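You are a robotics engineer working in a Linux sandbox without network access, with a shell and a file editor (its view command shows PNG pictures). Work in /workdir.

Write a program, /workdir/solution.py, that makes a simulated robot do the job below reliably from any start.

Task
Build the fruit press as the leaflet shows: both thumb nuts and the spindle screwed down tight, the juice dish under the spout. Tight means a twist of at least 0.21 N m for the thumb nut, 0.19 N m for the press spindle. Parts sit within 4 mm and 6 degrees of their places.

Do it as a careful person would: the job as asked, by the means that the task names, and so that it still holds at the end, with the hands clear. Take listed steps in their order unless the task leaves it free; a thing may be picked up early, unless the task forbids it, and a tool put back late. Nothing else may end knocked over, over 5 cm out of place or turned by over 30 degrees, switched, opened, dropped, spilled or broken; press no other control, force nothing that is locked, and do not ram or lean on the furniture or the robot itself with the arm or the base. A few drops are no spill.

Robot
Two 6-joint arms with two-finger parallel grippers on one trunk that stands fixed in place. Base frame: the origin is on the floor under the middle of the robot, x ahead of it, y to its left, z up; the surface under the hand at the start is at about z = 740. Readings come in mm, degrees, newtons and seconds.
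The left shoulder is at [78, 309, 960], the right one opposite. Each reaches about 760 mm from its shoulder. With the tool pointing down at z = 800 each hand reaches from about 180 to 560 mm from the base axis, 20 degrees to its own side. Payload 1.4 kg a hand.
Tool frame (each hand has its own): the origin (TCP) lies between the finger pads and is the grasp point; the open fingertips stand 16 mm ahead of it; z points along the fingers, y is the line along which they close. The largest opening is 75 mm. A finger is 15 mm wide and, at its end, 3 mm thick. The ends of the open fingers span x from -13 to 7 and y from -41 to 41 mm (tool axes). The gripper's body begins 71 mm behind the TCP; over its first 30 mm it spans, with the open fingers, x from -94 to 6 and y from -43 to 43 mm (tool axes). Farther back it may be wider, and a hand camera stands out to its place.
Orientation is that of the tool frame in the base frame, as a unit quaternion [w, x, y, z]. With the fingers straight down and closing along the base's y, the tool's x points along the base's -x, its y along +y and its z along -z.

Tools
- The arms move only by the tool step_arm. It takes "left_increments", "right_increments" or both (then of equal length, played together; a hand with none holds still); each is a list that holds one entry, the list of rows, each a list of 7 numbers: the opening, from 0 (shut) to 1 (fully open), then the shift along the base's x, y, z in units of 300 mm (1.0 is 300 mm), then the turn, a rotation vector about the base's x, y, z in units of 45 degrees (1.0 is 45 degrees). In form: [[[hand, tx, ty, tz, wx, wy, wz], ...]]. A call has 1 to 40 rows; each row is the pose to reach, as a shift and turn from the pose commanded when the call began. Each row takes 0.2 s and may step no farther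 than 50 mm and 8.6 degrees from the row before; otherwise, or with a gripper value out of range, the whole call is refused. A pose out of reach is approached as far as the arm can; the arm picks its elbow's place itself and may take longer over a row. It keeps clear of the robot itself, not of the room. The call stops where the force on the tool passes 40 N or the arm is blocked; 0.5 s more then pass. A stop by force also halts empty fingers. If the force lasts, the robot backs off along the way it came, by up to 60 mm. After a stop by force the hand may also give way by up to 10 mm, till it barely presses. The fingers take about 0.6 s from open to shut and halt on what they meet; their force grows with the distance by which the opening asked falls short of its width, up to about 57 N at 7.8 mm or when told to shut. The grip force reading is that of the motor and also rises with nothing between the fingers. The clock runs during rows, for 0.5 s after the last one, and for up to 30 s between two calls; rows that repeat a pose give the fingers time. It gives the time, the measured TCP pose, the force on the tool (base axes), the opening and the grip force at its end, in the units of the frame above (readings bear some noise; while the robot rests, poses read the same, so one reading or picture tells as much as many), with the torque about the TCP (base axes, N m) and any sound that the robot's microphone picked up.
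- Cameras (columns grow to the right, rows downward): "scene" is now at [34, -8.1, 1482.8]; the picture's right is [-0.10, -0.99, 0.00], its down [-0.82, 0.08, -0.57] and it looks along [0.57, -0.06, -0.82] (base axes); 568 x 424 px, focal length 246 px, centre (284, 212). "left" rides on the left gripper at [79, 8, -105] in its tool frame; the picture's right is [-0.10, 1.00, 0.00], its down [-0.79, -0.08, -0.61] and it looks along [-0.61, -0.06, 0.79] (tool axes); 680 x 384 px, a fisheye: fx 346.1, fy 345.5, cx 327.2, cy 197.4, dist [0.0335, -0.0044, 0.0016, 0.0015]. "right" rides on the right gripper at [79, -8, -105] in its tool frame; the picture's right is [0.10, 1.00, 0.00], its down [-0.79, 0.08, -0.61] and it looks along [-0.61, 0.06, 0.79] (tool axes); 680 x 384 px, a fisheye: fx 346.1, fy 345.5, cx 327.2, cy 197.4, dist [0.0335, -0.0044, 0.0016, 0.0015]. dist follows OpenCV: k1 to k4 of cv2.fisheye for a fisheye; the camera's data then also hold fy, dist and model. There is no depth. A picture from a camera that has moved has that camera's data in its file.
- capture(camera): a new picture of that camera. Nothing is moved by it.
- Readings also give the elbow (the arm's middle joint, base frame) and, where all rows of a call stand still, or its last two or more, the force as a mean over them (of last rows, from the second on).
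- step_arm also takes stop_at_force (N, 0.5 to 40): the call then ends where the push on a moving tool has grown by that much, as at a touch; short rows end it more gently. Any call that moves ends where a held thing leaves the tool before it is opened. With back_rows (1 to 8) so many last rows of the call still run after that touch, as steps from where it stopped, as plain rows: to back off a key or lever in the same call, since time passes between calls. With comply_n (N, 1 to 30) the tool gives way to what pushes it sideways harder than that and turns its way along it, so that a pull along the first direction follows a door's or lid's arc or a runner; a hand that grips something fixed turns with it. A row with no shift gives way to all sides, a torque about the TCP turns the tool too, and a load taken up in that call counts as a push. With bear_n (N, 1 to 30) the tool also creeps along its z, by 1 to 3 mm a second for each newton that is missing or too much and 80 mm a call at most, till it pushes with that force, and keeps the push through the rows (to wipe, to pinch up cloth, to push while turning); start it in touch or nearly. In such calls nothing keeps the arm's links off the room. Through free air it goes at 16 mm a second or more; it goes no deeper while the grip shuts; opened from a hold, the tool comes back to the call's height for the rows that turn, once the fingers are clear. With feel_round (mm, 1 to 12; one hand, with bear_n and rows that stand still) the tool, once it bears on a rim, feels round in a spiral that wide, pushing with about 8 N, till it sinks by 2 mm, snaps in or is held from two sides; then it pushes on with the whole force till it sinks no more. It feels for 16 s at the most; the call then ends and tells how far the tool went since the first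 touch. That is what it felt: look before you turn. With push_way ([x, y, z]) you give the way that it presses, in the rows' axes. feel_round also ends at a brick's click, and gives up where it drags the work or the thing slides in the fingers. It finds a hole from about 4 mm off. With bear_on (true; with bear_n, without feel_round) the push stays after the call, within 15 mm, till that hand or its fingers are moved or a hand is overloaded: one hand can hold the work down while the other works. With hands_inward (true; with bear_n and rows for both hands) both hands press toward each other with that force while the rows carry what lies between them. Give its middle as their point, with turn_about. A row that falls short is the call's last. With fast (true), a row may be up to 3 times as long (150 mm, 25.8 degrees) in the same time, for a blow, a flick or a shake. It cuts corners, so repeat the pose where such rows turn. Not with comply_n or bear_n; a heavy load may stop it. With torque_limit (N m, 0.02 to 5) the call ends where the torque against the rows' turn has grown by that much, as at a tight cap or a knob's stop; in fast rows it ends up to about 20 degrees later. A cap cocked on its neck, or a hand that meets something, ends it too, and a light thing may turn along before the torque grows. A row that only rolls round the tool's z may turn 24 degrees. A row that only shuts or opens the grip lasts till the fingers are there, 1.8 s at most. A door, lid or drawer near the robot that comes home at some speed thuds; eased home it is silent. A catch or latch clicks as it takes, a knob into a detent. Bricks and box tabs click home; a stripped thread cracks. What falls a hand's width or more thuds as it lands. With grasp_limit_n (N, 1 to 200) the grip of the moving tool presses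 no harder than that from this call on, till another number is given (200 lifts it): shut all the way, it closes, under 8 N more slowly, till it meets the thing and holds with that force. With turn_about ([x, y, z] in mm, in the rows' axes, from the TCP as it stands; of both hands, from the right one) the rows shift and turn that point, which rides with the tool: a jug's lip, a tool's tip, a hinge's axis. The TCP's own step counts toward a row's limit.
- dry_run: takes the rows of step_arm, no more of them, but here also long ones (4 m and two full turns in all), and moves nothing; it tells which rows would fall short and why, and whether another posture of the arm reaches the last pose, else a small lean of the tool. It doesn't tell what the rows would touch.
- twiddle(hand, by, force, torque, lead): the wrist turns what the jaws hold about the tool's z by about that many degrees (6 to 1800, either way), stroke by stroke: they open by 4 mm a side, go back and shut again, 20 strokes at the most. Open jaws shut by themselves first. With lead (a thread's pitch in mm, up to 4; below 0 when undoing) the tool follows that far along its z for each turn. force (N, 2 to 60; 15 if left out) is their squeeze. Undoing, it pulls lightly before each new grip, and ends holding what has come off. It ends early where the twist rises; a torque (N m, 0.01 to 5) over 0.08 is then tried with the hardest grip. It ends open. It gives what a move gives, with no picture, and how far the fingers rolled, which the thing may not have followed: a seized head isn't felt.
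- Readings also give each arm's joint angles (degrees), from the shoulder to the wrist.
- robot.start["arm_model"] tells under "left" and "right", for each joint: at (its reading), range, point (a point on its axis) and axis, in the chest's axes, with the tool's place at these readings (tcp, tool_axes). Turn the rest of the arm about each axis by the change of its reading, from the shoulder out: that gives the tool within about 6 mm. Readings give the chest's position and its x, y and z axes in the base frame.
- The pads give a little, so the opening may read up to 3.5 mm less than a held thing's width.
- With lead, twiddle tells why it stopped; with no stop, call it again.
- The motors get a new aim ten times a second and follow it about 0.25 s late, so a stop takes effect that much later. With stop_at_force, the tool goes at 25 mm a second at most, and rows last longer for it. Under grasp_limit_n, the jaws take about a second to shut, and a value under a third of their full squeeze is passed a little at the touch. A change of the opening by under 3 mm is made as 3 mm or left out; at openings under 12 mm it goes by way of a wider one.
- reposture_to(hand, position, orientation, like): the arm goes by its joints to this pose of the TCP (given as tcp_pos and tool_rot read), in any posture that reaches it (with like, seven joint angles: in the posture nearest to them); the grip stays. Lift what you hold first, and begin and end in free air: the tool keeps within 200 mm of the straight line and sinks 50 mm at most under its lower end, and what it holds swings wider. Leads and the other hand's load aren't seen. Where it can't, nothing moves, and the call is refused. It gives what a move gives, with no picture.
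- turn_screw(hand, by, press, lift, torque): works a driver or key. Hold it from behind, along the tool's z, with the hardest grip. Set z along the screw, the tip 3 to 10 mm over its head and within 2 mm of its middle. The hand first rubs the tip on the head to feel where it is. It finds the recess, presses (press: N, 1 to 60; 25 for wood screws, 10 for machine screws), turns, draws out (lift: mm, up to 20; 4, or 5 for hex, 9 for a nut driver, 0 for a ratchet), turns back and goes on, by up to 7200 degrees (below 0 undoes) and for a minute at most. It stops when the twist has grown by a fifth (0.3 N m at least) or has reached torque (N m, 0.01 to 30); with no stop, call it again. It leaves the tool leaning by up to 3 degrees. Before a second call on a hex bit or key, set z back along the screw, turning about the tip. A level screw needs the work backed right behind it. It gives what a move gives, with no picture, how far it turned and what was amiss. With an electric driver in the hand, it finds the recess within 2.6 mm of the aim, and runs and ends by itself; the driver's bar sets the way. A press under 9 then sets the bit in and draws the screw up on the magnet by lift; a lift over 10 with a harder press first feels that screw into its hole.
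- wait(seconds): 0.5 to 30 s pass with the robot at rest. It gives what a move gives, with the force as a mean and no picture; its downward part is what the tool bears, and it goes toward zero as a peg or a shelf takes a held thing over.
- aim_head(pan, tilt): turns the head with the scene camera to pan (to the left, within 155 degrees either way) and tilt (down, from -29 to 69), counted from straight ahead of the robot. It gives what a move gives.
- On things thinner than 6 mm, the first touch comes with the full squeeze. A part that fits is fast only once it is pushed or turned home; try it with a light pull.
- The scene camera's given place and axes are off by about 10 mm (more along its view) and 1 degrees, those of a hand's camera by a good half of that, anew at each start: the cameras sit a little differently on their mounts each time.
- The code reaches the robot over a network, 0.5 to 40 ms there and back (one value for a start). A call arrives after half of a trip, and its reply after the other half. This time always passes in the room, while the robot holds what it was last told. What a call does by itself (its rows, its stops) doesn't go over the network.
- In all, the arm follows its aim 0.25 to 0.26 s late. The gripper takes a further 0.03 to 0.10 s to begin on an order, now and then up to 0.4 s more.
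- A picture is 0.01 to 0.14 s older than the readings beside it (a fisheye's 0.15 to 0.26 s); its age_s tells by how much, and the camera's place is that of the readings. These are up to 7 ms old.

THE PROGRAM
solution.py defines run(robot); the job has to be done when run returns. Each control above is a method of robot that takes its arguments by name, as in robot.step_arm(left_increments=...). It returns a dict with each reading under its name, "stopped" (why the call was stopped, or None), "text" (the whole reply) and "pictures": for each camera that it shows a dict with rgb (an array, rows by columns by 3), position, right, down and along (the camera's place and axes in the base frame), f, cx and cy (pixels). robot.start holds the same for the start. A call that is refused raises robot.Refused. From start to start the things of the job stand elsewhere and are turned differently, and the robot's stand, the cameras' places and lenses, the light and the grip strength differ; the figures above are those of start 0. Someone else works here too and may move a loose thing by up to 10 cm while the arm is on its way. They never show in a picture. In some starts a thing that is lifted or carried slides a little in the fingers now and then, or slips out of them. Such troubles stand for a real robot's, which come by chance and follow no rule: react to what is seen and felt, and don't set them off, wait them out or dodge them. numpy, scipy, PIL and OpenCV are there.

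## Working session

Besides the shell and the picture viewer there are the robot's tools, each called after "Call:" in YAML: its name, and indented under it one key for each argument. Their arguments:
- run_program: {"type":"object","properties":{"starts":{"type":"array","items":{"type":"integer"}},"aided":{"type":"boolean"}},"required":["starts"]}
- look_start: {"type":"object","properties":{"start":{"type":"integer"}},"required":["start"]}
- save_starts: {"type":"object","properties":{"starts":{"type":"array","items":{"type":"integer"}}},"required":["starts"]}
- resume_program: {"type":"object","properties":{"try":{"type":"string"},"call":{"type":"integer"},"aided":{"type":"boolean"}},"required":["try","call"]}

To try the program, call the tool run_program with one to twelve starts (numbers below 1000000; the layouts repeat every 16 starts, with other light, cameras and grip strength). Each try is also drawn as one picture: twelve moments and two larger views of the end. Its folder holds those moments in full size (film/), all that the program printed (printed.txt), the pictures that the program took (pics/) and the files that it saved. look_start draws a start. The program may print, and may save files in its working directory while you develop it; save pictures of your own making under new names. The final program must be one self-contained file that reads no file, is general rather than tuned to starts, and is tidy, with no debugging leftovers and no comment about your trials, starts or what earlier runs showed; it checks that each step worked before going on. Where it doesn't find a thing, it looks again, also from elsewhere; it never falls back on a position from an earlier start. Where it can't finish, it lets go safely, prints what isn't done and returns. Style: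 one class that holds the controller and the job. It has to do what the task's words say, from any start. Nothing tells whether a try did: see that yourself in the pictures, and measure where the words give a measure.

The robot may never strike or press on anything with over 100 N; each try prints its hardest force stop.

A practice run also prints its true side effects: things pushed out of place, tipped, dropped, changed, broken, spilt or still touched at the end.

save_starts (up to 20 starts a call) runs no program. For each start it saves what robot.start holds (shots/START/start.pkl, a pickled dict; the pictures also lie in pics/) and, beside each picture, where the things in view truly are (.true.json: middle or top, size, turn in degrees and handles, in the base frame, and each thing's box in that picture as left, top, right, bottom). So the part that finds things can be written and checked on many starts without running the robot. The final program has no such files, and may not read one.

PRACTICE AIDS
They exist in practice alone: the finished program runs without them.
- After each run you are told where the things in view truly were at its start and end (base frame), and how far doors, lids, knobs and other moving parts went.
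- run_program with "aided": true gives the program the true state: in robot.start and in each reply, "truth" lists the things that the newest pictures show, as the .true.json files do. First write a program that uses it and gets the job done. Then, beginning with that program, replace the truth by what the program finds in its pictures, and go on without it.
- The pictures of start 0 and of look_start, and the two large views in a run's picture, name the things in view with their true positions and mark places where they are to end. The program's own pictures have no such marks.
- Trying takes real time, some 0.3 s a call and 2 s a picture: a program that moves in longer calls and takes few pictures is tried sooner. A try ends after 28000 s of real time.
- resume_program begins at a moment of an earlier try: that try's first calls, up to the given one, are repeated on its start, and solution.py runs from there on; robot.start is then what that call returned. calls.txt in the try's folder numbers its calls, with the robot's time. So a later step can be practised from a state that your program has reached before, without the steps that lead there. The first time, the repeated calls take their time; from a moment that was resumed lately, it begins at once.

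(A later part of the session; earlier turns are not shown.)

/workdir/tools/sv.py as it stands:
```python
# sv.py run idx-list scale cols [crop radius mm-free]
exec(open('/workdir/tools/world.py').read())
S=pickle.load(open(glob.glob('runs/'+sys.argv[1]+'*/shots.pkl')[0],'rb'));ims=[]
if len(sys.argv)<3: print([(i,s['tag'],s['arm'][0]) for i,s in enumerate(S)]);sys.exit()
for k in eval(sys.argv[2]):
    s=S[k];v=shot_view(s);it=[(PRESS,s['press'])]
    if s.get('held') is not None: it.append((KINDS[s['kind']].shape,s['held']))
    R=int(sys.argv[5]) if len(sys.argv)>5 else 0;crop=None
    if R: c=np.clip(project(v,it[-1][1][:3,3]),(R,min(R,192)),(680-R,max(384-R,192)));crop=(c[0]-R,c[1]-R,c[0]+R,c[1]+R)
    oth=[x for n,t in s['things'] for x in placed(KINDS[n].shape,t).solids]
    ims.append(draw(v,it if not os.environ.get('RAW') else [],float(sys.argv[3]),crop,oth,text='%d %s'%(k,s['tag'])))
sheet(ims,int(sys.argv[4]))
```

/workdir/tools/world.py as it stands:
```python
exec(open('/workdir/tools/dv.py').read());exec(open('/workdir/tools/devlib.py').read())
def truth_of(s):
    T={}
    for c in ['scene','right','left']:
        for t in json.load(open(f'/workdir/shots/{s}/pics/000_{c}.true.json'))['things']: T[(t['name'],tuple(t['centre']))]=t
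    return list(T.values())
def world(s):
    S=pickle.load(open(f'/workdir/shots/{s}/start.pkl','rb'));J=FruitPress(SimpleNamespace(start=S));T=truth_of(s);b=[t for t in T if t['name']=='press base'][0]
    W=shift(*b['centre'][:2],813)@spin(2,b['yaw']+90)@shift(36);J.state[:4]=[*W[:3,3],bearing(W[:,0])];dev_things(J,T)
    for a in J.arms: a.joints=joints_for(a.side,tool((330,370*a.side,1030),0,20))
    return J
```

Call:
run_program:
  starts: [36,39,40,42,43,44,45,47,33,37,38,41]

```text
start 36: the program ran to its end; ended at 1999 s after 951 calls; force stops 0; side effects: none; picture: runs/042_start36/film.png
truly, at the start (base frame, mm): press base middle [407.0, -89.0, 836.0], turned -84.0 degrees; beech stave middle [520.0, 319.0, 787.0], turned -89.0 degrees; beech stave middle [521.0, 269.0, 787.0], turned -89.0 degrees; beech stave middle [522.0, 219.0, 787.0], turned -89.0 degrees; beech stave middle [523.0, 169.0, 787.0], turned -89.0 degrees; beech stave middle [524.0, 119.0, 787.0], turned -89.0 degrees; beech stave middle [455.0, 318.0, 787.0], turned -89.0 degrees; beech stave middle [456.0, 268.0, 787.0], turned -89.0 degrees; beech stave middle [457.0, 218.0, 787.0], turned -89.0 degrees; beech stave middle [458.0, 168.0, 787.0], turned -89.0 degrees; beech stave middle [459.0, 118.0, 787.0], turned -89.0 degrees; steel hoop middle [338.0, 165.0, 752.0], turned -89.0 degrees; pressing plate middle [488.0, -320.0, 789.0], turned -90.0 degrees; cross beam middle [293.0, -390.0, 753.0], turned -90.0 degrees; juice dish middle [345.0, 283.0, 761.0], turned 44.0 degrees; thumb nut middle [395.0, -308.0, 754.0], turned 92.0 degrees
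truly, at the end (base frame, mm): press base middle [407.0, -89.0, 836.0], turned -84.0 degrees; beech stave middle [462.0, -130.0, 842.0], turned -155.0 degrees; beech stave middle [421.0, -39.0, 842.0], turned 24.0 degrees; beech stave middle [399.0, -61.0, 843.0], turned 60.0 degrees; beech stave middle [491.0, -79.0, 842.0], turned -84.0 degrees; beech stave middle [405.0, -118.0, 842.0], turned 132.0 degrees; beech stave middle [479.0, -51.0, 842.0], turned -48.0 degrees; beech stave middle [392.0, -90.0, 842.0], turned -84.0 degrees; beech stave middle [452.0, -36.0, 842.0], turned -12.0 degrees; beech stave middle [431.0, -134.0, 842.0], turned -12.0 degrees; steel hoop middle [440.0, -84.0, 881.0], turned -93.0 degrees; pressing plate middle [442.0, -84.0, 858.0], turned -80.0 degrees; cross beam middle [442.0, -85.0, 913.0], turned -84.0 degrees; juice dish middle [335.0, -96.0, 771.0], turned -109.0 degrees; thumb nut middle [453.0, -189.0, 930.0], turned 97.0 degrees; thumb nut middle [430.0, 20.0, 930.0], turned 13.0 degrees
Trying again: the left arm was stopped on its way.
Trying again: the spindle is not where it was.
Trying again: the juice dish does not sit in its place.
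Trying again: the left arm was stopped on its way.
The fruit press is built.

start 39: the program ran to its end; ended at 2037 s after 992 calls; force stops 0; side effects: none; picture: runs/042_start39/film.png
truly, at the start (base frame, mm): press base middle [433.0, -40.0, 836.0], turned -90.0 degrees; beech stave middle [512.0, 365.0, 787.0], turned -87.0 degrees; beech stave middle [515.0, 315.0, 787.0], turned -87.0 degrees; beech stave middle [517.0, 265.0, 787.0], turned -87.0 degrees; beech stave middle [520.0, 215.0, 787.0], turned -87.0 degrees; beech stave middle [523.0, 165.0, 787.0], turned -87.0 degrees; beech stave middle [447.0, 362.0, 787.0], turned -87.0 degrees; beech stave middle [450.0, 312.0, 787.0], turned -87.0 degrees; beech stave middle [452.0, 262.0, 787.0], turned -87.0 degrees; beech stave middle [455.0, 212.0, 787.0], turned -87.0 degrees; beech stave middle [458.0, 162.0, 787.0], turned -87.0 degrees; steel hoop middle [336.0, 185.0, 752.0], turned -30.0 degrees; pressing plate middle [505.0, -255.0, 789.0], turned -90.0 degrees; cross beam middle [310.0, -326.0, 753.0], turned -90.0 degrees; juice dish middle [380.0, 369.0, 761.0], turned -112.0 degrees; thumb nut middle [416.0, -212.0, 754.0], turned 129.0 degrees
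truly, at the end (base frame, mm): press base middle [433.0, -40.0, 836.0], turned -90.0 degrees; beech stave middle [508.0, -69.0, 842.0], turned -126.0 degrees; beech stave middle [483.0, -87.0, 842.0], turned -162.0 degrees; beech stave middle [418.0, -40.0, 842.0], turned -90.0 degrees; beech stave middle [427.0, -70.0, 842.0], turned -54.0 degrees; beech stave middle [509.0, -11.0, 842.0], turned -54.0 degrees; beech stave middle [452.0, -88.0, 842.0], turned 162.0 degrees; beech stave middle [428.0, -11.0, 842.0], turned -126.0 degrees; beech stave middle [484.0, 8.0, 842.0], turned -18.0 degrees; beech stave middle [518.0, -40.0, 842.0], turned -90.0 degrees; beech stave middle [453.0, 7.0, 842.0], turned 18.0 degrees; steel hoop middle [468.0, -40.0, 880.0], turned -68.0 degrees; pressing plate middle [469.0, -39.0, 858.0], turned -90.0 degrees; cross beam middle [468.0, -39.0, 913.0], turned -90.0 degrees; juice dish middle [361.0, -40.0, 771.0], turned 57.0 degrees; thumb nut middle [468.0, 65.0, 930.0], turned 42.0 degrees
Trying again: the spindle is not where it was.
Trying again: the juice dish did not come up.
Trying again: the juice dish is not where it was.
The fruit press is built.
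A hand could not be cleared: there is no free way for the left arm.

start 40: the program ran to its end; ended at 1875 s after 960 calls; force stops 0; side effects: none; picture: runs/042_start40/film.png
truly, at the start (base frame, mm): press base middle [477.0, 3.0, 836.0], turned -92.0 degrees; beech stave middle [569.0, 406.0, 787.0], turned -88.0 degrees; beech stave middle [571.0, 356.0, 787.0], turned -88.0 degrees; beech stave middle [573.0, 306.0, 787.0], turned -88.0 degrees; beech stave middle [575.0, 256.0, 787.0], turned -88.0 degrees; beech stave middle [577.0, 206.0, 787.0], turned -88.0 degrees; beech stave middle [504.0, 404.0, 787.0], turned -88.0 degrees; beech stave middle [506.0, 354.0, 787.0], turned -88.0 degrees; beech stave middle [508.0, 304.0, 787.0], turned -88.0 degrees; beech stave middle [510.0, 254.0, 787.0], turned -88.0 degrees; beech stave middle [512.0, 204.0, 787.0], turned -88.0 degrees; steel hoop middle [391.0, 249.0, 752.0], turned -88.0 degrees; pressing plate middle [544.0, -227.0, 789.0], turned -90.0 degrees; cross beam middle [367.0, -315.0, 753.0], turned -87.0 degrees; juice dish middle [356.0, 480.0, 756.0], turned 29.0 degrees; thumb nut middle [444.0, -194.0, 754.0], turned -62.0 degrees
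truly, at the end (base frame, mm): press base middle [477.0, 3.0, 836.0], turned -92.0 degrees; beech stave middle [462.0, 3.0, 842.0], turned -92.0 degrees; beech stave middle [472.0, 32.0, 842.0], turned -128.0 degrees; beech stave middle [551.0, -29.0, 842.0], turned -128.0 degrees; beech stave middle [562.0, -1.0, 842.0], turned -92.0 degrees; beech stave middle [525.0, -46.0, 842.0], turned -164.0 degrees; beech stave middle [495.0, -45.0, 842.0], turned 161.0 degrees; beech stave middle [554.0, 29.0, 842.0], turned 124.0 degrees; beech stave middle [471.0, -26.0, 842.0], turned -56.0 degrees; beech stave middle [529.0, 49.0, 842.0], turned -20.0 degrees; beech stave middle [498.0, 49.0, 842.0], turned 16.0 degrees; steel hoop middle [512.0, 3.0, 880.0], turned -173.0 degrees; pressing plate middle [513.0, 3.0, 858.0], turned -76.0 degrees; cross beam middle [512.0, 1.0, 913.0], turned -92.0 degrees; juice dish middle [405.0, 5.0, 771.0], turned 135.0 degrees; thumb nut middle [508.0, -104.0, 930.0], turned -107.0 degrees
Trying again: the pressing plate is not where it was.
The fruit press is built.

start 42: the program ran to its end; ended at 1939 s after 930 calls; force stops 0; side effects: none; picture: runs/042_start42/film.png
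truly, at the start (base frame, mm): press base middle [449.0, 8.0, 836.0], turned -96.0 degrees; beech stave middle [576.0, 407.0, 787.0], turned -93.0 degrees; beech stave middle [573.0, 357.0, 787.0], turned -93.0 degrees; beech stave middle [571.0, 307.0, 787.0], turned -93.0 degrees; beech stave middle [568.0, 257.0, 787.0], turned -93.0 degrees; beech stave middle [566.0, 207.0, 787.0], turned -93.0 degrees; beech stave middle [511.0, 410.0, 787.0], turned -93.0 degrees; beech stave middle [508.0, 360.0, 787.0], turned -93.0 degrees; beech stave middle [506.0, 310.0, 787.0], turned -93.0 degrees; beech stave middle [503.0, 260.0, 787.0], turned -93.0 degrees; beech stave middle [501.0, 210.0, 787.0], turned -93.0 degrees; steel hoop middle [383.0, 266.0, 752.0], turned -93.0 degrees; pressing plate middle [538.0, -220.0, 789.0], turned -90.0 degrees; cross beam middle [343.0, -290.0, 753.0], turned -90.0 degrees; juice dish middle [426.0, 397.0, 761.0], turned -162.0 degrees; thumb nut middle [280.0, -266.0, 749.0], turned 83.0 degrees
truly, at the end (base frame, mm): press base middle [449.0, 8.0, 836.0], turned -96.0 degrees; beech stave middle [434.0, 9.0, 842.0], turned 84.0 degrees; beech stave middle [441.0, -21.0, 842.0], turned 120.0 degrees; beech stave middle [521.0, -28.0, 843.0], turned -132.0 degrees; beech stave middle [495.0, -44.0, 843.0], turned -168.0 degrees; beech stave middle [464.0, -41.0, 842.0], turned 157.0 degrees; beech stave middle [504.0, 50.0, 842.0], turned 156.0 degrees; beech stave middle [527.0, 30.0, 842.0], turned 120.0 degrees; beech stave middle [447.0, 38.0, 842.0], turned -132.0 degrees; beech stave middle [474.0, 53.0, 842.0], turned 12.0 degrees; steel hoop middle [482.0, 5.0, 881.0], turned -125.0 degrees; pressing plate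 middle [483.0, 5.0, 858.0], turned -85.0 degrees; cross beam middle [484.0, 5.0, 913.0], turned -95.0 degrees; juice dish middle [376.0, 15.0, 771.0], turned -51.0 degrees; thumb nut middle [474.0, -100.0, 930.0], turned -159.0 degrees; thumb nut middle [494.0, 109.0, 930.0], turned -112.0 degrees
Trying again: the left arm was stopped on its way.
The fruit press is built.

start 43: the program ran to its end; ended at 1230 s after 598 calls; force stops 0; side effects: none; picture: runs/042_start43/film.png
truly, at the start (base frame, mm): press base middle [482.0, -36.0, 836.0], turned -90.0 degrees; beech stave middle [568.0, 367.0, 787.0], turned -86.0 degrees; beech stave middle [572.0, 317.0, 787.0], turned -86.0 degrees; beech stave middle [575.0, 267.0, 787.0], turned -86.0 degrees; beech stave middle [579.0, 217.0, 787.0], turned -86.0 degrees; beech stave middle [583.0, 167.0, 787.0], turned -86.0 degrees; beech stave middle [503.0, 362.0, 787.0], turned -86.0 degrees; beech stave middle [507.0, 312.0, 787.0], turned -86.0 degrees; beech stave middle [511.0, 262.0, 787.0], turned -86.0 degrees; beech stave middle [514.0, 212.0, 787.0], turned -86.0 degrees; beech stave middle [518.0, 162.0, 787.0], turned -86.0 degrees; steel hoop middle [425.0, 191.0, 752.0], turned 99.0 degrees; pressing plate middle [539.0, -258.0, 789.0], turned -90.0 degrees; cross beam middle [343.0, -326.0, 753.0], turned -90.0 degrees; juice dish middle [443.0, 345.0, 761.0], turned -54.0 degrees; thumb nut middle [414.0, -238.0, 754.0], turned -38.0 degrees
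truly, at the end (base frame, mm): press base middle [482.0, -36.0, 836.0], turned -90.0 degrees; beech stave middle [477.0, -6.0, 843.0], turned -126.0 degrees; beech stave middle [555.0, -64.0, 843.0], turned -126.0 degrees; beech stave middle [532.0, -81.0, 843.0], turned -162.0 degrees; beech stave middle [565.0, -36.0, 843.0], turned -90.0 degrees; beech stave middle [467.0, -36.0, 842.0], turned -89.0 degrees; beech stave middle [557.0, -7.0, 843.0], turned 125.0 degrees; beech stave middle [477.0, -64.0, 842.0], turned -54.0 degrees; beech stave middle [533.0, 12.0, 842.0], turned -19.0 degrees; beech stave middle [502.0, -82.0, 843.0], turned -18.0 degrees; beech stave middle [502.0, 12.0, 843.0], turned 17.0 degrees; steel hoop middle [512.0, -33.0, 881.0], turned 121.0 degrees; pressing plate middle [539.0, -258.0, 789.0], turned -90.0 degrees; cross beam middle [343.0, -326.0, 753.0], turned -90.0 degrees; juice dish middle [443.0, 345.0, 761.0], turned -54.0 degrees; thumb nut middle [414.0, -238.0, 754.0], turned -38.0 degrees
Trying again: the hoop does not sit in its place.
Trying again: no hoop is to be seen.
Trying again: no hoop is to be seen.
Trying again: no hoop is to be seen.
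Trying again: no hoop is to be seen.
The press is not finished: no hoop is to be seen.

start 44: the program ran to its end; ended at 901 s after 504 calls; force stops 0; side effects: none; picture: runs/042_start44/film.png
truly, at the start (base frame, mm): press base middle [471.0, 5.0, 836.0], turned -86.0 degrees; beech stave middle [581.0, 411.0, 787.0], turned -91.0 degrees; beech stave middle [580.0, 361.0, 787.0], turned -91.0 degrees; beech stave middle [579.0, 311.0, 787.0], turned -91.0 degrees; beech stave middle [577.0, 261.0, 787.0], turned -91.0 degrees; beech stave middle [576.0, 211.0, 787.0], turned -91.0 degrees; beech stave middle [516.0, 412.0, 787.0], turned -91.0 degrees; beech stave middle [515.0, 362.0, 787.0], turned -91.0 degrees; beech stave middle [514.0, 312.0, 787.0], turned -91.0 degrees; beech stave middle [512.0, 262.0, 787.0], turned -91.0 degrees; beech stave middle [511.0, 212.0, 787.0], turned -91.0 degrees; steel hoop middle [410.0, 255.0, 752.0], turned -71.0 degrees; pressing plate middle [542.0, -222.0, 789.0], turned -91.0 degrees; cross beam middle [345.0, -288.0, 753.0], turned -91.0 degrees; juice dish middle [441.0, 383.0, 761.0], turned -86.0 degrees; thumb nut middle [461.0, -173.0, 754.0], turned 155.0 degrees
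truly, at the end (base frame, mm): press base middle [471.0, 5.0, 836.0], turned -86.0 degrees; beech stave middle [547.0, -19.0, 843.0], turned -122.0 degrees; beech stave middle [456.0, 4.0, 842.0], turned 94.0 degrees; beech stave middle [524.0, -39.0, 843.0], turned -158.0 degrees; beech stave middle [555.0, 10.0, 843.0], turned -87.0 degrees; beech stave middle [464.0, 34.0, 842.0], turned -122.0 degrees; beech stave middle [494.0, -42.0, 842.0], turned 166.0 degrees; beech stave middle [518.0, 55.0, 843.0], turned 165.0 degrees; beech stave middle [468.0, -25.0, 842.0], turned 130.0 degrees; beech stave middle [544.0, 38.0, 843.0], turned -52.0 degrees; beech stave middle [487.0, 53.0, 843.0], turned 22.0 degrees; steel hoop middle [502.0, 7.0, 881.0], turned 50.0 degrees; pressing plate middle [504.0, 8.0, 858.0], turned -81.0 degrees; cross beam middle [345.0, -287.0, 753.0], turned -93.0 degrees; juice dish middle [441.0, 383.0, 761.0], turned -86.0 degrees; thumb nut middle [461.0, -173.0, 754.0], turned 155.0 degrees
Trying again: a pose is out of reach.
Trying again: the cross beam did not come up.
Trying again: the right arm was stopped on its way.
Trying again: the right arm was stopped on its way.
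Trying again: the right arm was stopped on its way.
Trying again: the right arm was stopped on its way.
The press is not finished: the right arm was stopped on its way.
A hand could not be cleared: the right arm was stopped on its way.

start 45: the program ran to its end; ended at 1893 s after 914 calls; force stops 0; side effects: none; picture: runs/042_start45/film.png
truly, at the start (base frame, mm): press base middle [446.0, -27.0, 836.0], turned -88.0 degrees; beech stave middle [518.0, 360.0, 787.0], turned -90.0 degrees; beech stave middle [518.0, 310.0, 787.0], turned -90.0 degrees; beech stave middle [518.0, 260.0, 787.0], turned -90.0 degrees; beech stave middle [518.0, 210.0, 787.0], turned -90.0 degrees; beech stave middle [518.0, 160.0, 787.0], turned -90.0 degrees; beech stave middle [453.0, 360.0, 787.0], turned -90.0 degrees; beech stave middle [453.0, 310.0, 787.0], turned -90.0 degrees; beech stave middle [453.0, 260.0, 787.0], turned -90.0 degrees; beech stave middle [453.0, 210.0, 787.0], turned -90.0 degrees; beech stave middle [453.0, 160.0, 787.0], turned -90.0 degrees; steel hoop middle [333.0, 210.0, 752.0], turned -90.0 degrees; pressing plate middle [488.0, -270.0, 789.0], turned -90.0 degrees; cross beam middle [293.0, -340.0, 753.0], turned -90.0 degrees; juice dish middle [380.0, 329.0, 761.0], turned -167.0 degrees; thumb nut middle [384.0, -222.0, 754.0], turned -142.0 degrees
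truly, at the end (base frame, mm): press base middle [446.0, -27.0, 836.0], turned -88.0 degrees; beech stave middle [430.0, -28.0, 842.0], turned 92.0 degrees; beech stave middle [522.0, -53.0, 842.0], turned -124.0 degrees; beech stave middle [498.0, -72.0, 842.0], turned -160.0 degrees; beech stave middle [441.0, -57.0, 842.0], turned -52.0 degrees; beech stave middle [520.0, 5.0, 842.0], turned -52.0 degrees; beech stave middle [531.0, -23.0, 842.0], turned 92.0 degrees; beech stave middle [439.0, 2.0, 842.0], turned 57.0 degrees; beech stave middle [464.0, 20.0, 843.0], turned 20.0 degrees; beech stave middle [467.0, -73.0, 842.0], turned -16.0 degrees; beech stave middle [494.0, 22.0, 842.0], turned -16.0 degrees; steel hoop middle [480.0, -24.0, 880.0], turned -137.0 degrees; pressing plate middle [478.0, -26.0, 858.0], turned -82.0 degrees; cross beam middle [481.0, -26.0, 913.0], turned -88.0 degrees; juice dish middle [374.0, -30.0, 771.0], turned -30.0 degrees; thumb nut middle [476.0, 79.0, 930.0], turned 143.0 degrees
Trying again: the spindle is not where it was.
The fruit press is built.

start 47: the program ran to its end; ended at 1965 s after 962 calls; force stops 0; side effects: none; picture: runs/042_start47/film.png
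truly, at the start (base frame, mm): press base middle [434.0, -39.0, 836.0], turned -91.0 degrees; beech stave middle [518.0, 360.0, 787.0], turned -90.0 degrees; beech stave middle [518.0, 310.0, 787.0], turned -90.0 degrees; beech stave middle [518.0, 260.0, 787.0], turned -90.0 degrees; beech stave middle [518.0, 210.0, 787.0], turned -90.0 degrees; beech stave middle [518.0, 160.0, 787.0], turned -90.0 degrees; beech stave middle [453.0, 360.0, 787.0], turned -90.0 degrees; beech stave middle [453.0, 310.0, 787.0], turned -90.0 degrees; beech stave middle [453.0, 260.0, 787.0], turned -90.0 degrees; beech stave middle [453.0, 210.0, 787.0], turned -90.0 degrees; beech stave middle [453.0, 160.0, 787.0], turned -90.0 degrees; steel hoop middle [344.0, 187.0, 752.0], turned 157.0 degrees; pressing plate middle [494.0, -268.0, 789.0], turned -92.0 degrees; cross beam middle [297.0, -330.0, 753.0], turned -92.0 degrees; juice dish middle [307.0, 370.0, 761.0], turned -131.0 degrees; thumb nut middle [379.0, -273.0, 754.0], turned -92.0 degrees
truly, at the end (base frame, mm): press base middle [434.0, -39.0, 836.0], turned -91.0 degrees; beech stave middle [419.0, -38.0, 842.0], turned 89.0 degrees; beech stave middle [509.0, -69.0, 842.0], turned -127.0 degrees; beech stave middle [484.0, -87.0, 842.0], turned -163.0 degrees; beech stave middle [428.0, -68.0, 842.0], turned -54.0 degrees; beech stave middle [454.0, 8.0, 842.0], turned 18.0 degrees; beech stave middle [510.0, -11.0, 842.0], turned 125.0 degrees; beech stave middle [429.0, -9.0, 842.0], turned -127.0 degrees; beech stave middle [453.0, -86.0, 842.0], turned -19.0 degrees; beech stave middle [485.0, 8.0, 842.0], turned -19.0 degrees; steel hoop middle [468.0, -38.0, 880.0], turned 95.0 degrees; pressing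 plate middle [468.0, -38.0, 858.0], turned -93.0 degrees; cross beam middle [468.0, -39.0, 913.0], turned -91.0 degrees; juice dish middle [361.0, -37.0, 771.0], turned 12.0 degrees; thumb nut middle [471.0, 66.0, 930.0], turned -39.0 degrees; thumb nut middle [467.0, -144.0, 930.0], turned 89.0 degrees
Trying again: the thumb nut is not where it was.
The fruit press is built.

start 33: the program ran to its end; ended at 1834 s after 900 calls; force stops 0; side effects: none; picture: runs/042_start33/film.png
truly, at the start (base frame, mm): press base middle [487.0, -35.0, 836.0], turned -94.0 degrees; beech stave middle [573.0, 357.0, 787.0], turned -89.0 degrees; beech stave middle [573.0, 307.0, 787.0], turned -89.0 degrees; beech stave middle [574.0, 257.0, 787.0], turned -89.0 degrees; beech stave middle [575.0, 207.0, 787.0], turned -89.0 degrees; beech stave middle [575.0, 157.0, 787.0], turned -89.0 degrees; beech stave middle [508.0, 357.0, 787.0], turned -89.0 degrees; beech stave middle [508.0, 307.0, 787.0], turned -89.0 degrees; beech stave middle [509.0, 257.0, 787.0], turned -89.0 degrees; beech stave middle [510.0, 207.0, 787.0], turned -89.0 degrees; beech stave middle [510.0, 157.0, 787.0], turned -89.0 degrees; steel hoop middle [390.0, 206.0, 752.0], turned -89.0 degrees; pressing plate middle [538.0, -270.0, 789.0], turned -90.0 degrees; cross beam middle [343.0, -340.0, 753.0], turned -90.0 degrees; juice dish middle [409.0, 362.0, 761.0], turned 60.0 degrees; thumb nut middle [442.0, -240.0, 754.0], turned -23.0 degrees
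truly, at the end (base frame, mm): press base middle [487.0, -35.0, 836.0], turned -94.0 degrees; beech stave middle [472.0, -34.0, 842.0], turned -94.0 degrees; beech stave middle [534.0, -85.0, 842.0], turned -166.0 degrees; beech stave middle [560.0, -69.0, 842.0], turned -130.0 degrees; beech stave middle [571.0, -41.0, 842.0], turned -95.0 degrees; beech stave middle [484.0, -5.0, 842.0], turned -130.0 degrees; beech stave middle [503.0, -83.0, 842.0], turned 158.0 degrees; beech stave middle [479.0, -64.0, 842.0], turned 122.0 degrees; beech stave middle [564.0, -11.0, 842.0], turned -59.0 degrees; beech stave middle [510.0, 11.0, 842.0], turned 14.0 degrees; beech stave middle [541.0, 9.0, 842.0], turned -23.0 degrees; steel hoop middle [520.0, -36.0, 880.0], turned -157.0 degrees; pressing plate middle [521.0, -36.0, 858.0], turned -92.0 degrees; cross beam middle [521.0, -37.0, 913.0], turned -94.0 degrees; juice dish middle [415.0, -30.0, 771.0], turned -173.0 degrees; thumb nut middle [514.0, -142.0, 930.0], turned -97.0 degrees
Trying again: the thumb nut is not where it was.
The fruit press is built.

start 37: the program ran to its end; ended at 1777 s after 863 calls; force stops 0; side effects: none; picture: runs/042_start37/film.png
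truly, at the start (base frame, mm): press base middle [439.0, -93.0, 836.0], turned 179.0 degrees; beech stave middle [516.0, 310.0, 787.0], turned -89.0 degrees; beech stave middle [517.0, 260.0, 787.0], turned -89.0 degrees; beech stave middle [518.0, 210.0, 787.0], turned -89.0 degrees; beech stave middle [519.0, 160.0, 787.0], turned -89.0 degrees; beech stave middle [520.0, 110.0, 787.0], turned -89.0 degrees; beech stave middle [451.0, 309.0, 787.0], turned -89.0 degrees; beech stave middle [452.0, 259.0, 787.0], turned -89.0 degrees; beech stave middle [453.0, 209.0, 787.0], turned -89.0 degrees; beech stave middle [454.0, 159.0, 787.0], turned -89.0 degrees; beech stave middle [455.0, 109.0, 787.0], turned -89.0 degrees; steel hoop middle [334.0, 157.0, 752.0], turned -89.0 degrees; pressing plate middle [488.0, -320.0, 789.0], turned -90.0 degrees; cross beam middle [293.0, -390.0, 753.0], turned -90.0 degrees; juice dish middle [309.0, 274.0, 761.0], turned -161.0 degrees; thumb nut middle [229.0, -444.0, 749.0], turned -55.0 degrees
truly, at the end (base frame, mm): press base middle [439.0, -93.0, 836.0], turned 179.0 degrees; beech stave middle [410.0, -87.0, 842.0], turned -145.0 degrees; beech stave middle [439.0, -78.0, 842.0], turned -1.0 degrees; beech stave middle [408.0, -168.0, 842.0], turned -37.0 degrees; beech stave middle [486.0, -114.0, 842.0], turned -74.0 degrees; beech stave middle [485.0, -145.0, 842.0], turned -109.0 degrees; beech stave middle [469.0, -88.0, 842.0], turned 143.0 degrees; beech stave middle [391.0, -143.0, 842.0], turned -73.0 degrees; beech stave middle [393.0, -112.0, 843.0], turned -109.0 degrees; beech stave middle [438.0, -178.0, 842.0], turned -1.0 degrees; beech stave middle [467.0, -169.0, 842.0], turned -145.0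 degrees; steel hoop middle [437.0, -128.0, 880.0], turned -35.0 degrees; pressing plate middle [439.0, -128.0, 858.0], turned 167.0 degrees; cross beam middle [439.0, -128.0, 913.0], turned -1.0 degrees; juice dish middle [441.0, -21.0, 771.0], turned -133.0 degrees; thumb nut middle [543.0, -130.0, 930.0], turned 67.0 degrees
Trying again: the right arm was stopped on its way.
The fruit press is built.

start 38: the program ran to its end; ended at 1981 s after 1009 calls; force stops 0; side effects: none; picture: runs/042_start38/film.png
truly, at the start (base frame, mm): press base middle [499.0, -8.0, 836.0], turned -6.0 degrees; beech stave middle [576.0, 420.0, 787.0], turned -89.0 degrees; beech stave middle [577.0, 370.0, 787.0], turned -89.0 degrees; beech stave middle [578.0, 320.0, 787.0], turned -89.0 degrees; beech stave middle [579.0, 270.0, 787.0], turned -89.0 degrees; beech stave middle [581.0, 220.0, 787.0], turned -89.0 degrees; beech stave middle [511.0, 419.0, 787.0], turned -89.0 degrees; beech stave middle [512.0, 369.0, 787.0], turned -89.0 degrees; beech stave middle [513.0, 319.0, 787.0], turned -89.0 degrees; beech stave middle [514.0, 269.0, 787.0], turned -89.0 degrees; beech stave middle [516.0, 219.0, 787.0], turned -89.0 degrees; steel hoop middle [384.0, 250.0, 752.0], turned -34.0 degrees; pressing plate middle [533.0, -231.0, 789.0], turned 42.0 degrees; cross beam middle [343.0, -290.0, 753.0], turned -90.0 degrees; juice dish middle [347.0, 426.0, 761.0], turned 78.0 degrees; thumb nut middle [282.0, -307.0, 749.0], turned 111.0 degrees
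truly, at the end (base frame, mm): press base middle [499.0, -7.0, 836.0], turned -6.0 degrees; beech stave middle [470.0, -10.0, 842.0], turned 139.0 degrees; beech stave middle [528.0, -15.0, 842.0], turned -150.0 degrees; beech stave middle [478.0, 71.0, 842.0], turned -149.0 degrees; beech stave middle [457.0, 47.0, 842.0], turned -114.0 degrees; beech stave middle [548.0, 7.0, 842.0], turned -113.0 degrees; beech stave middle [536.0, 65.0, 842.0], turned 138.0 degrees; beech stave middle [508.0, 77.0, 842.0], turned 175.0 degrees; beech stave middle [498.0, -22.0, 842.0], turned 174.0 degrees; beech stave middle [454.0, 17.0, 842.0], turned -78.0 degrees; beech stave middle [551.0, 38.0, 842.0], turned -78.0 degrees; steel hoop middle [503.0, 28.0, 880.0], turned 173.0 degrees; pressing plate middle [501.0, 27.0, 858.0], turned 60.0 degrees; cross beam middle [502.0, 28.0, 913.0], turned -5.0 degrees; juice dish middle [492.0, -80.0, 771.0], turned 140.0 degrees; thumb nut middle [398.0, 38.0, 930.0], turned 11.0 degrees
Trying again: a tray is not to be seen.
Trying again: the juice dish does not sit in its place.
The fruit press is built.

start 41: the program ran to its end; ended at 1403 s after 705 calls; force stops 0; side effects: none; picture: runs/042_start41/film.png
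truly, at the start (base frame, mm): press base middle [451.0, -33.0, 836.0], turned -87.0 degrees; beech stave middle [568.0, 360.0, 787.0], turned -90.0 degrees; beech stave middle [568.0, 310.0, 787.0], turned -90.0 degrees; beech stave middle [568.0, 260.0, 787.0], turned -90.0 degrees; beech stave middle [568.0, 210.0, 787.0], turned -90.0 degrees; beech stave middle [568.0, 160.0, 787.0], turned -90.0 degrees; beech stave middle [503.0, 360.0, 787.0], turned -90.0 degrees; beech stave middle [503.0, 310.0, 787.0], turned -90.0 degrees; beech stave middle [503.0, 260.0, 787.0], turned -90.0 degrees; beech stave middle [503.0, 210.0, 787.0], turned -90.0 degrees; beech stave middle [503.0, 160.0, 787.0], turned -90.0 degrees; steel hoop middle [383.0, 210.0, 752.0], turned -90.0 degrees; pressing plate middle [553.0, -289.0, 789.0], turned -95.0 degrees; cross beam middle [353.0, -343.0, 753.0], turned -95.0 degrees; juice dish middle [406.0, 438.0, 756.0], turned -145.0 degrees; thumb nut middle [454.0, -262.0, 754.0], turned 145.0 degrees
truly, at the end (base frame, mm): press base middle [451.0, -33.0, 836.0], turned -87.0 degrees; beech stave middle [436.0, -34.0, 842.0], turned -86.0 degrees; beech stave middle [528.0, -58.0, 842.0], turned -123.0 degrees; beech stave middle [504.0, -78.0, 842.0], turned -159.0 degrees; beech stave middle [536.0, -29.0, 842.0], turned -87.0 degrees; beech stave middle [444.0, -4.0, 842.0], turned -123.0 degrees; beech stave middle [468.0, 15.0, 843.0], turned -159.0 degrees; beech stave middle [447.0, -63.0, 842.0], turned 130.0 degrees; beech stave middle [525.0, 0.0, 842.0], turned -51.0 degrees; beech stave middle [473.0, -80.0, 842.0], turned -15.0 degrees; beech stave middle [499.0, 17.0, 842.0], turned -14.0 degrees; steel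 hoop middle [486.0, -31.0, 881.0], turned -150.0 degrees; pressing plate middle [487.0, -30.0, 858.0], turned -92.0 degrees; cross beam middle [353.0, -343.0, 753.0], turned -95.0 degrees; juice dish middle [406.0, 438.0, 756.0], turned -145.0 degrees; thumb nut middle [454.0, -262.0, 754.0], turned 145.0 degrees
Trying again: no grip suits the cross beam.
Trying again: no grip suits the cross beam.
Trying again: no grip suits the cross beam.
Trying again: no grip suits the cross beam.
Trying again: no grip suits the cross beam.
The press is not finished: no grip suits the cross beam.
```

```bash
cd /workdir
cp -r src src_bak5; grep -n -B14 -A3 "TROUBLE" runs/042_start43/out.txt | head -24 | cut -c1-190; echo ======; grep -n -B12 -A22 "TROUBLE a pose" runs/042_start44/out.txt | cut -c1-330
```

```text
263- home [ 0.27 -0.15 -0.31]
264-grasp [-1.5  2.1 -2.1 -0.2 -0.1  0.5] w 12.20
265- see l True 0.72 71 True 0.82 69 grip [-0.6 -0.8 -1.4 -1.3  0.2  0.9] sd [0.5 0.6 0.6] #132
266- see l False 0.62 10 True 0.59 51 grip [-0.3 -0.9 -1.8 -1.5  0.3  0.9] sd [0.7 0.7 0.7] #133
267- see r True 0.70 137 True 0.66 41 grip [-0.1 -0.9 -1.7 -1.4  0.3  0.8] sd [0.5 0.4 0.5] #134
268- see r True 0.71 75 True 0.90 75 grip [-0.1 -1.  -1.7 -1.4  0.3  0.8] sd [0.3 0.4 0.4] #135
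269- see l True 1.00 19 True 0.58 50 grip [-0.1 -1.1 -1.9 -1.4  0.3  0.8] sd [0.3 0.3 0.3] #136
270-lined up [-0.9  0.5 21.7 -0.2 -0.1  0.2]
271-circled False [ 0.1 -0.1 18.1 -0.1 -0.3 -0. ] trim [0. 0. 0.] F [1.2, -1.1, -2.5]
272-circled False [ 0.5 -0.8  6.8 -0.2 -0.4 -0.2] trim [-0.05  0.09  0.  ] F [0.3, -0.3, -0.8]
273- see l True 0.96 26 True 0.61 52 grip [-0.1 -1.1 -2.1 -1.5  0.6  0.8] sd [0.4 0.5 0.5] #137
274-entered [ 0.7 -0.5  7.  -0.1 -0.4 -0.2] needs 9.80
275-inspect hoop 0.86 160 [-5.1  2.8 -0.4 -0.1 -0.  -0. ] #138 #139
276-inspect hoop 0.81 155 [-5.3  2.6 -0.5 -0.2  0.2  0. ] #140 #141
277:TROUBLE the hoop does not sit in its place t 856.00 #142 #143 #144 #145 #146 #147 #148 #149 #150 #151 #152
278-leaflet 0.61 [-9.36 -9.23 -0.87 -0.06  0.32 -1.92]
279-hunt tray  0.77/213
280-   at [ 458.4  -324.37  738.83] lean 0.08
--
284-hunt juice dish  0.93/161 0.21/29
285-   at [447.31 348.88 743.83] lean 0.51
286-hunt spindle  0.72/262 0.27/104
287-   at [ 542.47 -344.8   770.33] lean 92.15
288-hunt pressing plate  0.86/268
======
203-circled False [0.1 1.1 5.4 0.1 0.1 0.1] trim [-0.14  0.    0.  ] F [-0.9, 0.3, 0.3]
204- see l True 0.80 70 True 0.77 40 grip [ 0.6 -0.2 -1.   0.1  0.5 -0.3] sd [1.1 1.6 0.7] #98
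205-entered [-0.9  1.9  5.5  0.8  0.6  0.1] needs 9.30
206-inspect stave 0.82 115 [-0.2 -0.2 -0.4  0.2  0.1 -0.6] #99 #100
207-CHECK s9 call 364 t 652.10
208-==  stave left w 9 tilt 30.00 pinch [ 0.  0. 78.] merits 3.15 5.14 at [-50.   0.] t 652.10
209-sight stave 0.72 49 [ 1.56 -0.6   0.74  0.03  1.96  2.2 ] #101
210-sight stave 0.79 54 [-1.58  0.03  0.26 -0.12  1.59 -0.17] #102
211- home [ 0.2  -1.13 -1.63]
212- home [-0.02  0.78 -2.32]
213- home [-1.53  0.5  -2.36]
214-grasp [-0.1 -0.1 -1.   0.2 -0.1  0.1] w 8.20
215:TROUBLE a pose is out of reach t 672.60
216- see l False 0.00 0 True 0.83 55 grip [-2.  -0.4  1.8  0.2 -1.1 -0.2] sd [0.8 1.  1. ] #103
217-set down [ 1.7 -0.2  0.2 -0.  -0.2 -0.2]
218-==  stave left w 9 tilt 30.00 pinch [ 0.  0. 78.] merits 7 5.02 at [-50.   0.] t 685.30
219-sight stave 0.82 56 [ 1.38 -0.27 -0.87 -0.07 -0.53 -2.95] #104
220-sight stave 0.82 56 [ 0.24  0.8  -0.59  0.08  0.17 -2.25] #105
221- home [ 0.65 -1.19  0.7 ]
222-grasp [-1.5 -0.1 -0.2 -0.1  0.1 -0.2] w 8.20
223- see l False 0.00 0 True 0.75 48 grip [ 0.5 -0.1 -0.8 -0.1 -0.1 -0.1] sd [0.8 1.  1. ] #106
224- see l True 0.68 57 True 0.93 40 grip [ 2.   0.  -0.8 -0.3  0.1 -0.4] sd [0.4 1.8 0.8] #107
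225- see r True 0.78 252 True 0.82 55 grip [ 1.1 -0.1 -0.4 -0.2 -0.7 -0.4] sd [0.4 0.4 0.4] #108
226- see r True 0.74 143 True 0.90 44 grip [ 1.1 -0.  -0.3 -0.2 -0.7 -0.4] sd [0.3 0.4 0.4] #109
227- see l True 0.74 68 True 0.86 18 grip [ 1.1  0.  -0.4 -0.3 -0.7 -0.5] sd [0.2 0.4 0.3] #110
228-lined up [ 1.6 -1.  23.7 -0.7 -0.3  0.5]
229-circled False [ 0.3  0.7 17.8  0.2  0.   0.1] trim [0. 0. 0.] F [6.0, -3.4, 0.8]
230-circled False [0.1 0.8 4.7 0.2 0.1 0.1] trim [-0.22 -0.52  0.  ] F [1.5, 0.1, 0.6]
231- see l True 0.68 59 True 0.85 22 grip [ 0.8  0.1 -0.5 -0.3 -1.  -0.4] sd [0.3 2.1 0.8] #111
232-entered [-0.1 -0.1  5.1 -0.3 -0.   0. ] needs 9.30
233-inspect stave 0.88 79 [-0.1 -0.  -0.2 -0.3  0.1  1. ] #112 #113
234-CHECK s10 call 414 t 736.60
235-==  hoop left w 13.50 tilt 20.38 pinch [  0. -56.  15.] merits 5.24 0.93 at [0. 0.] t 736.60
236-sight hoop 0.99 87 [ 1.75 -0.93 -1.46 -0.19 -0.27 -0.01] #114
237-sight hoop 0.90 74 [-0.21 -0.09  0.22 -0.11 -0.07 -0.01] #115
```

```bash
cd /workdir && grep -n -B8 -A16 "TROUBLE the cross beam did" runs/042_start44/out.txt | cut -c1-420 | head -24; python tools/sv.py 042_start43 "[140,141]" 1.6 2 130
```

```text
273-==  cross beam right w 36 tilt 50.00 pinch [ 0.  0. 13.] merits 3.86 6.89 at [0. 0.] t 860.60
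274-sight cross beam 0.88 59 [ 1.22 -0.29 -2.16  0.18 -0.19  0.07] #134
275-sight cross beam 0.71 60 [-1.06  0.88  0.77 -0.15  0.17  0.17] #135
276- home [ 1.34  0.2  -1.42]
277- home [-0.38  0.61 -1.  ]
278- home [-0.76  0.73 -1.25]
279-grasp [-0.3  0.1 -0.8 -0.1 -0.1  0. ] w 35.00
280-   [496 step_arm stopped=stopped in row 14 (right hand): the held thing left the tool; the commanded pose is now the measured one] stopped in row 14 (right hand): the held thing left the tool; the commanded pose is now the measured one
281:TROUBLE the cross beam did not come up t 883.60
282-TROUBLE the right arm was stopped on its way t 891.40
283-TROUBLE the right arm was stopped on its way t 893.00
284-TROUBLE the right arm was stopped on its way t 894.50
285-TROUBLE the right arm was stopped on its way t 896.10
286-TROUBLE the right arm was stopped on its way t 897.60
287-END 900.60
288-real 1480
```

View /workdir/view/a.png

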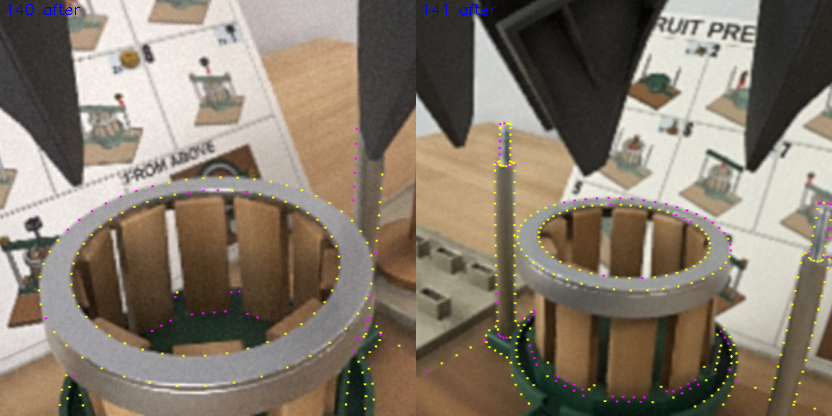

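```bash
cd /workdir && for s in 36 42 37; do grep -n -B3 "TROUBLE the .* arm was stopped" runs/042_start$s/out.txt | cut -c1-230; echo; done; echo HOOP; for d in runs/04[02]_*; do echo -n "${d:5} "; grep -A22 "==  hoop" $d/out.txt | grep "==  hoop\|^entered\|inspect hoop" | sed 's/merits.*//;s/needs.*//;s/#.*//;s/w 13.50//' | tr '\n' ' ' | cut -c1-200; echo; done
```

```text
137- home [-0.08 -0.38  0.53]
138-grasp [-1.2 -0.1 -1.2 -0.  -0.   0. ] w 8.20
139- see l True 0.81 195 True 0.82 49 grip [ 2.6  0.5 -3.  -0.2  2.3  0.2] sd [0.7 3.  2.1] #60
140:TROUBLE the left arm was stopped on its way t 436.40
--
452- see r True 0.79 65 True 0.67 31 grip [-0.6  0.1 -0.6 -0.4  0.  -0.2] sd [0.9 0.8 0.7] #223
453- see l True 0.69 79 True 0.59 17 grip [-0.5  0.2 -0.3 -0.6  0.3 -0.3] sd [0.6 0.7 0.5] #224
454-   [909 step_arm stopped=None] left hand out of reach, approached as far as the arm can: row 32 (row 32: the arm would meet the robot's body; short by 21.0 mm and 2.0 degrees)
455:TROUBLE the left arm was stopped on its way t 1922.60

177- see l False 0.00 0 False 0.92 12 grip [0. 0. 0. 0. 0. 0.] sd [0.9 4.2 2.1]
178- wide False 1.00 14 grip [0. 0. 0. 0. 0. 0.] #87
179-   [305 step_arm stopped=stopped in row 35 (left hand): the held thing left the tool; the commanded pose is now the measured one] heard: thud | stopped in row 35 (left hand): the held thing left the tool; the commanded pose is
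180:TROUBLE the left arm was stopped on its way t 606.70 #88 #89 #90 #91 #92 #93 #94 #95 #96 #97 #98

225-CHECK s10 call 393 t 741.80
226-==  hoop left w 13.50 tilt 20.38 pinch [ 0. 56. 15.] merits 5.06 0.92 at [0. 0.] t 741.80
227-   [394 step_arm stopped=None] right hand out of reach, approached as far as the arm can: row 13 (row 13: joint 4 at its end (1 is at the shoulder); short by 23.0 mm and 4.0 degrees)
228:TROUBLE the right arm was stopped on its way t 748.20

HOOP
040_start32 ==  hoop left  tilt 40.00 pinch [  0. -56.  16.]  entered [-0.6 -0.   6.   0.  -0.4  0. ]  inspect hoop 0.62 111 [-3.8  0.5  0.5 -0.3  0.  -0. ]  

040_start33 ==  hoop left  tilt 40.00 pinch [ 0. 56. 16.]  entered [ 0.6 -0.2  6.1 -0.1 -0.2  0.2]  inspect hoop 0.64 117 [-0.3  0.6 -0.6 -0.1  0.6  0. ]  

040_start34 
040_start35 ==  hoop left  tilt 0.00 pinch [ 0. 56. 16.]  entered [ 0.5  0.5  8.3 -0.3 -0.7  0.2]  ==  hoop left  tilt 0.00 pinch [ 0. 56. 16.]  entered [ 2.  -1.2  7.8 -0.7 -0.9  0.1]  inspect hoop 0.82 142 [ 0.

040_start37 ==  hoop left  tilt 30.00 pinch [  0. -56.  16.]  ==  hoop left  tilt 40.00 pinch [  0. -56.  16.]  entered [ 5.9  1.9  5.6 -0.4 -0.9 -0.3]  inspect hoop 0.72 139 [ 1.6 -1.6 -0.3 -0.2  0.1  0. ]  

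040_start38 ==  hoop left  tilt 0.00 pinch [  0. -56.  16.]  entered [-1.3 -2.7  8.5 -1.1  0.5  0. ]  ==  hoop left  tilt 0.00 pinch [ 0. 56. 16.]  entered [-1.1 -2.4  8.7 -1.3  0.7  0.2]  

040_start41 ==  hoop left  tilt 40.00 pinch [ 0. 56. 16.]  entered [ 0.7 -0.6  4.4 -0.1 -0.   0.1]  inspect hoop 0.69 124 [-1.2  0.3 -0.   0.2  0.5 -0. ]  

040_start46 ==  hoop left  tilt 40.00 pinch [ 0. 56. 16.]  entered [-0.3  0.1  5.6 -0.1 -0.   0. ]  inspect hoop 0.71 137 [-0.5  0.7 -0.3  0.   0.5 -0. ]  

042_start33 ==  hoop left  tilt 30.24 pinch [  0. -56.  16.]  entered [ 0.1 -0.1  4.1  0.3 -0.8 -0.1]  inspect hoop 0.78 131 [-0.9 -0.4 -0.7 -0.6  0.7  0. ]  

042_start36 ==  hoop left  tilt 10.76 pinch [ 0. 56. 16.]  entered [ 1.1 -1.4  8.5 -0.8 -0.7 -0. ]  inspect hoop 0.83 141 [-1.1  0.6 -0.3 -0.4  0.6 -0. ]  

042_start37 ==  hoop left  tilt 20.38 pinch [ 0. 56. 15.]  ==  hoop left  tilt 20.38 pinch [ 0. 56. 15.]  entered [ 0.3  0.6  8.6  0.4 -0.4  0.2]  inspect hoop 0.88 159 [-0.8 -0.9 -0.4 -0.1 -0.1 -0. ]  

042_start38 ==  hoop left  tilt 10.76 pinch [ 0. 56. 16.]  entered [-0.2 -1.3  7.3 -0.4  0.1  0.1]  inspect hoop 0.82 145 [ 0.9 -0.3 -0.4  0.3  0.5 -0. ]  

042_start39 ==  hoop left  tilt 10.76 pinch [  0. -56.  16.]  entered [ 2.  -1.2  8.8 -0.6 -1.  -0. ]  inspect hoop 0.87 158 [-0.  -0.7 -0.7 -0.4  0.8 -0. ]  

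042_start40 ==  hoop left  tilt 40.17 pinch [ 0. 56. 16.]  entered [ 0.1  0.8  5.  -0.  -0.1 -0.1]  inspect hoop 0.75 143 [ 0.3  2.1 -0.3 -0.1  0.3 -0. ]  

042_start41 ==  hoop left  tilt 10.76 pinch [  0. -56.  16.]  entered [ 1.6 -1.6  9.3 -1.  -1.  -0. ]  inspect hoop 0.88 153 [ 0.2 -0.8 -0.5 -0.2  1.  -0. ]  

042_start42 ==  hoop left  tilt 30.24 pinch [  0. -56.  16.]  entered [ 0.   0.8  5.8  0.2 -0.4 -0. ]  inspect hoop 0.91 157 [-3.3  0.6 -0.6 -0.8  0.7 -0. ]  

042_start43 ==  hoop left  tilt 40.17 pinch [  0. -56.  16.]  entered [ 0.7 -0.5  7.  -0.1 -0.4 -0.2]  inspect hoop 0.86 160 [-5.1  2.8 -0.4 -0.1 -0.  -0. ]  inspect hoop 0.81 155 [-5.3  2.6 -0.5 -0.2  0.2  0. ] 

042_start44 ==  hoop left  tilt 20.38 pinch [  0. -56.  15.]  entered [-1.  -0.2  6.1 -0.1 -0.3 -0.1]  inspect hoop 0.85 147 [-4.4  1.  -0.5 -0.3  0.3  0. ]  

042_start45 ==  hoop left  tilt 10.76 pinch [  0. -56.  16.]  entered [ 1.6 -0.3  6.9 -0.5 -0.4  0.1]  inspect hoop 0.90 163 [-0.1  0.5 -0.6 -0.2  0.9 -0. ]  

042_start47 ==  hoop left  tilt 10.76 pinch [  0. -56.  16.]  entered [ 1.3  0.1  6.9 -0.  -0.5  0. ]  inspect hoop 0.81 145 [-0.2  1.  -0.7 -0.3  1.  -0. ]  
```

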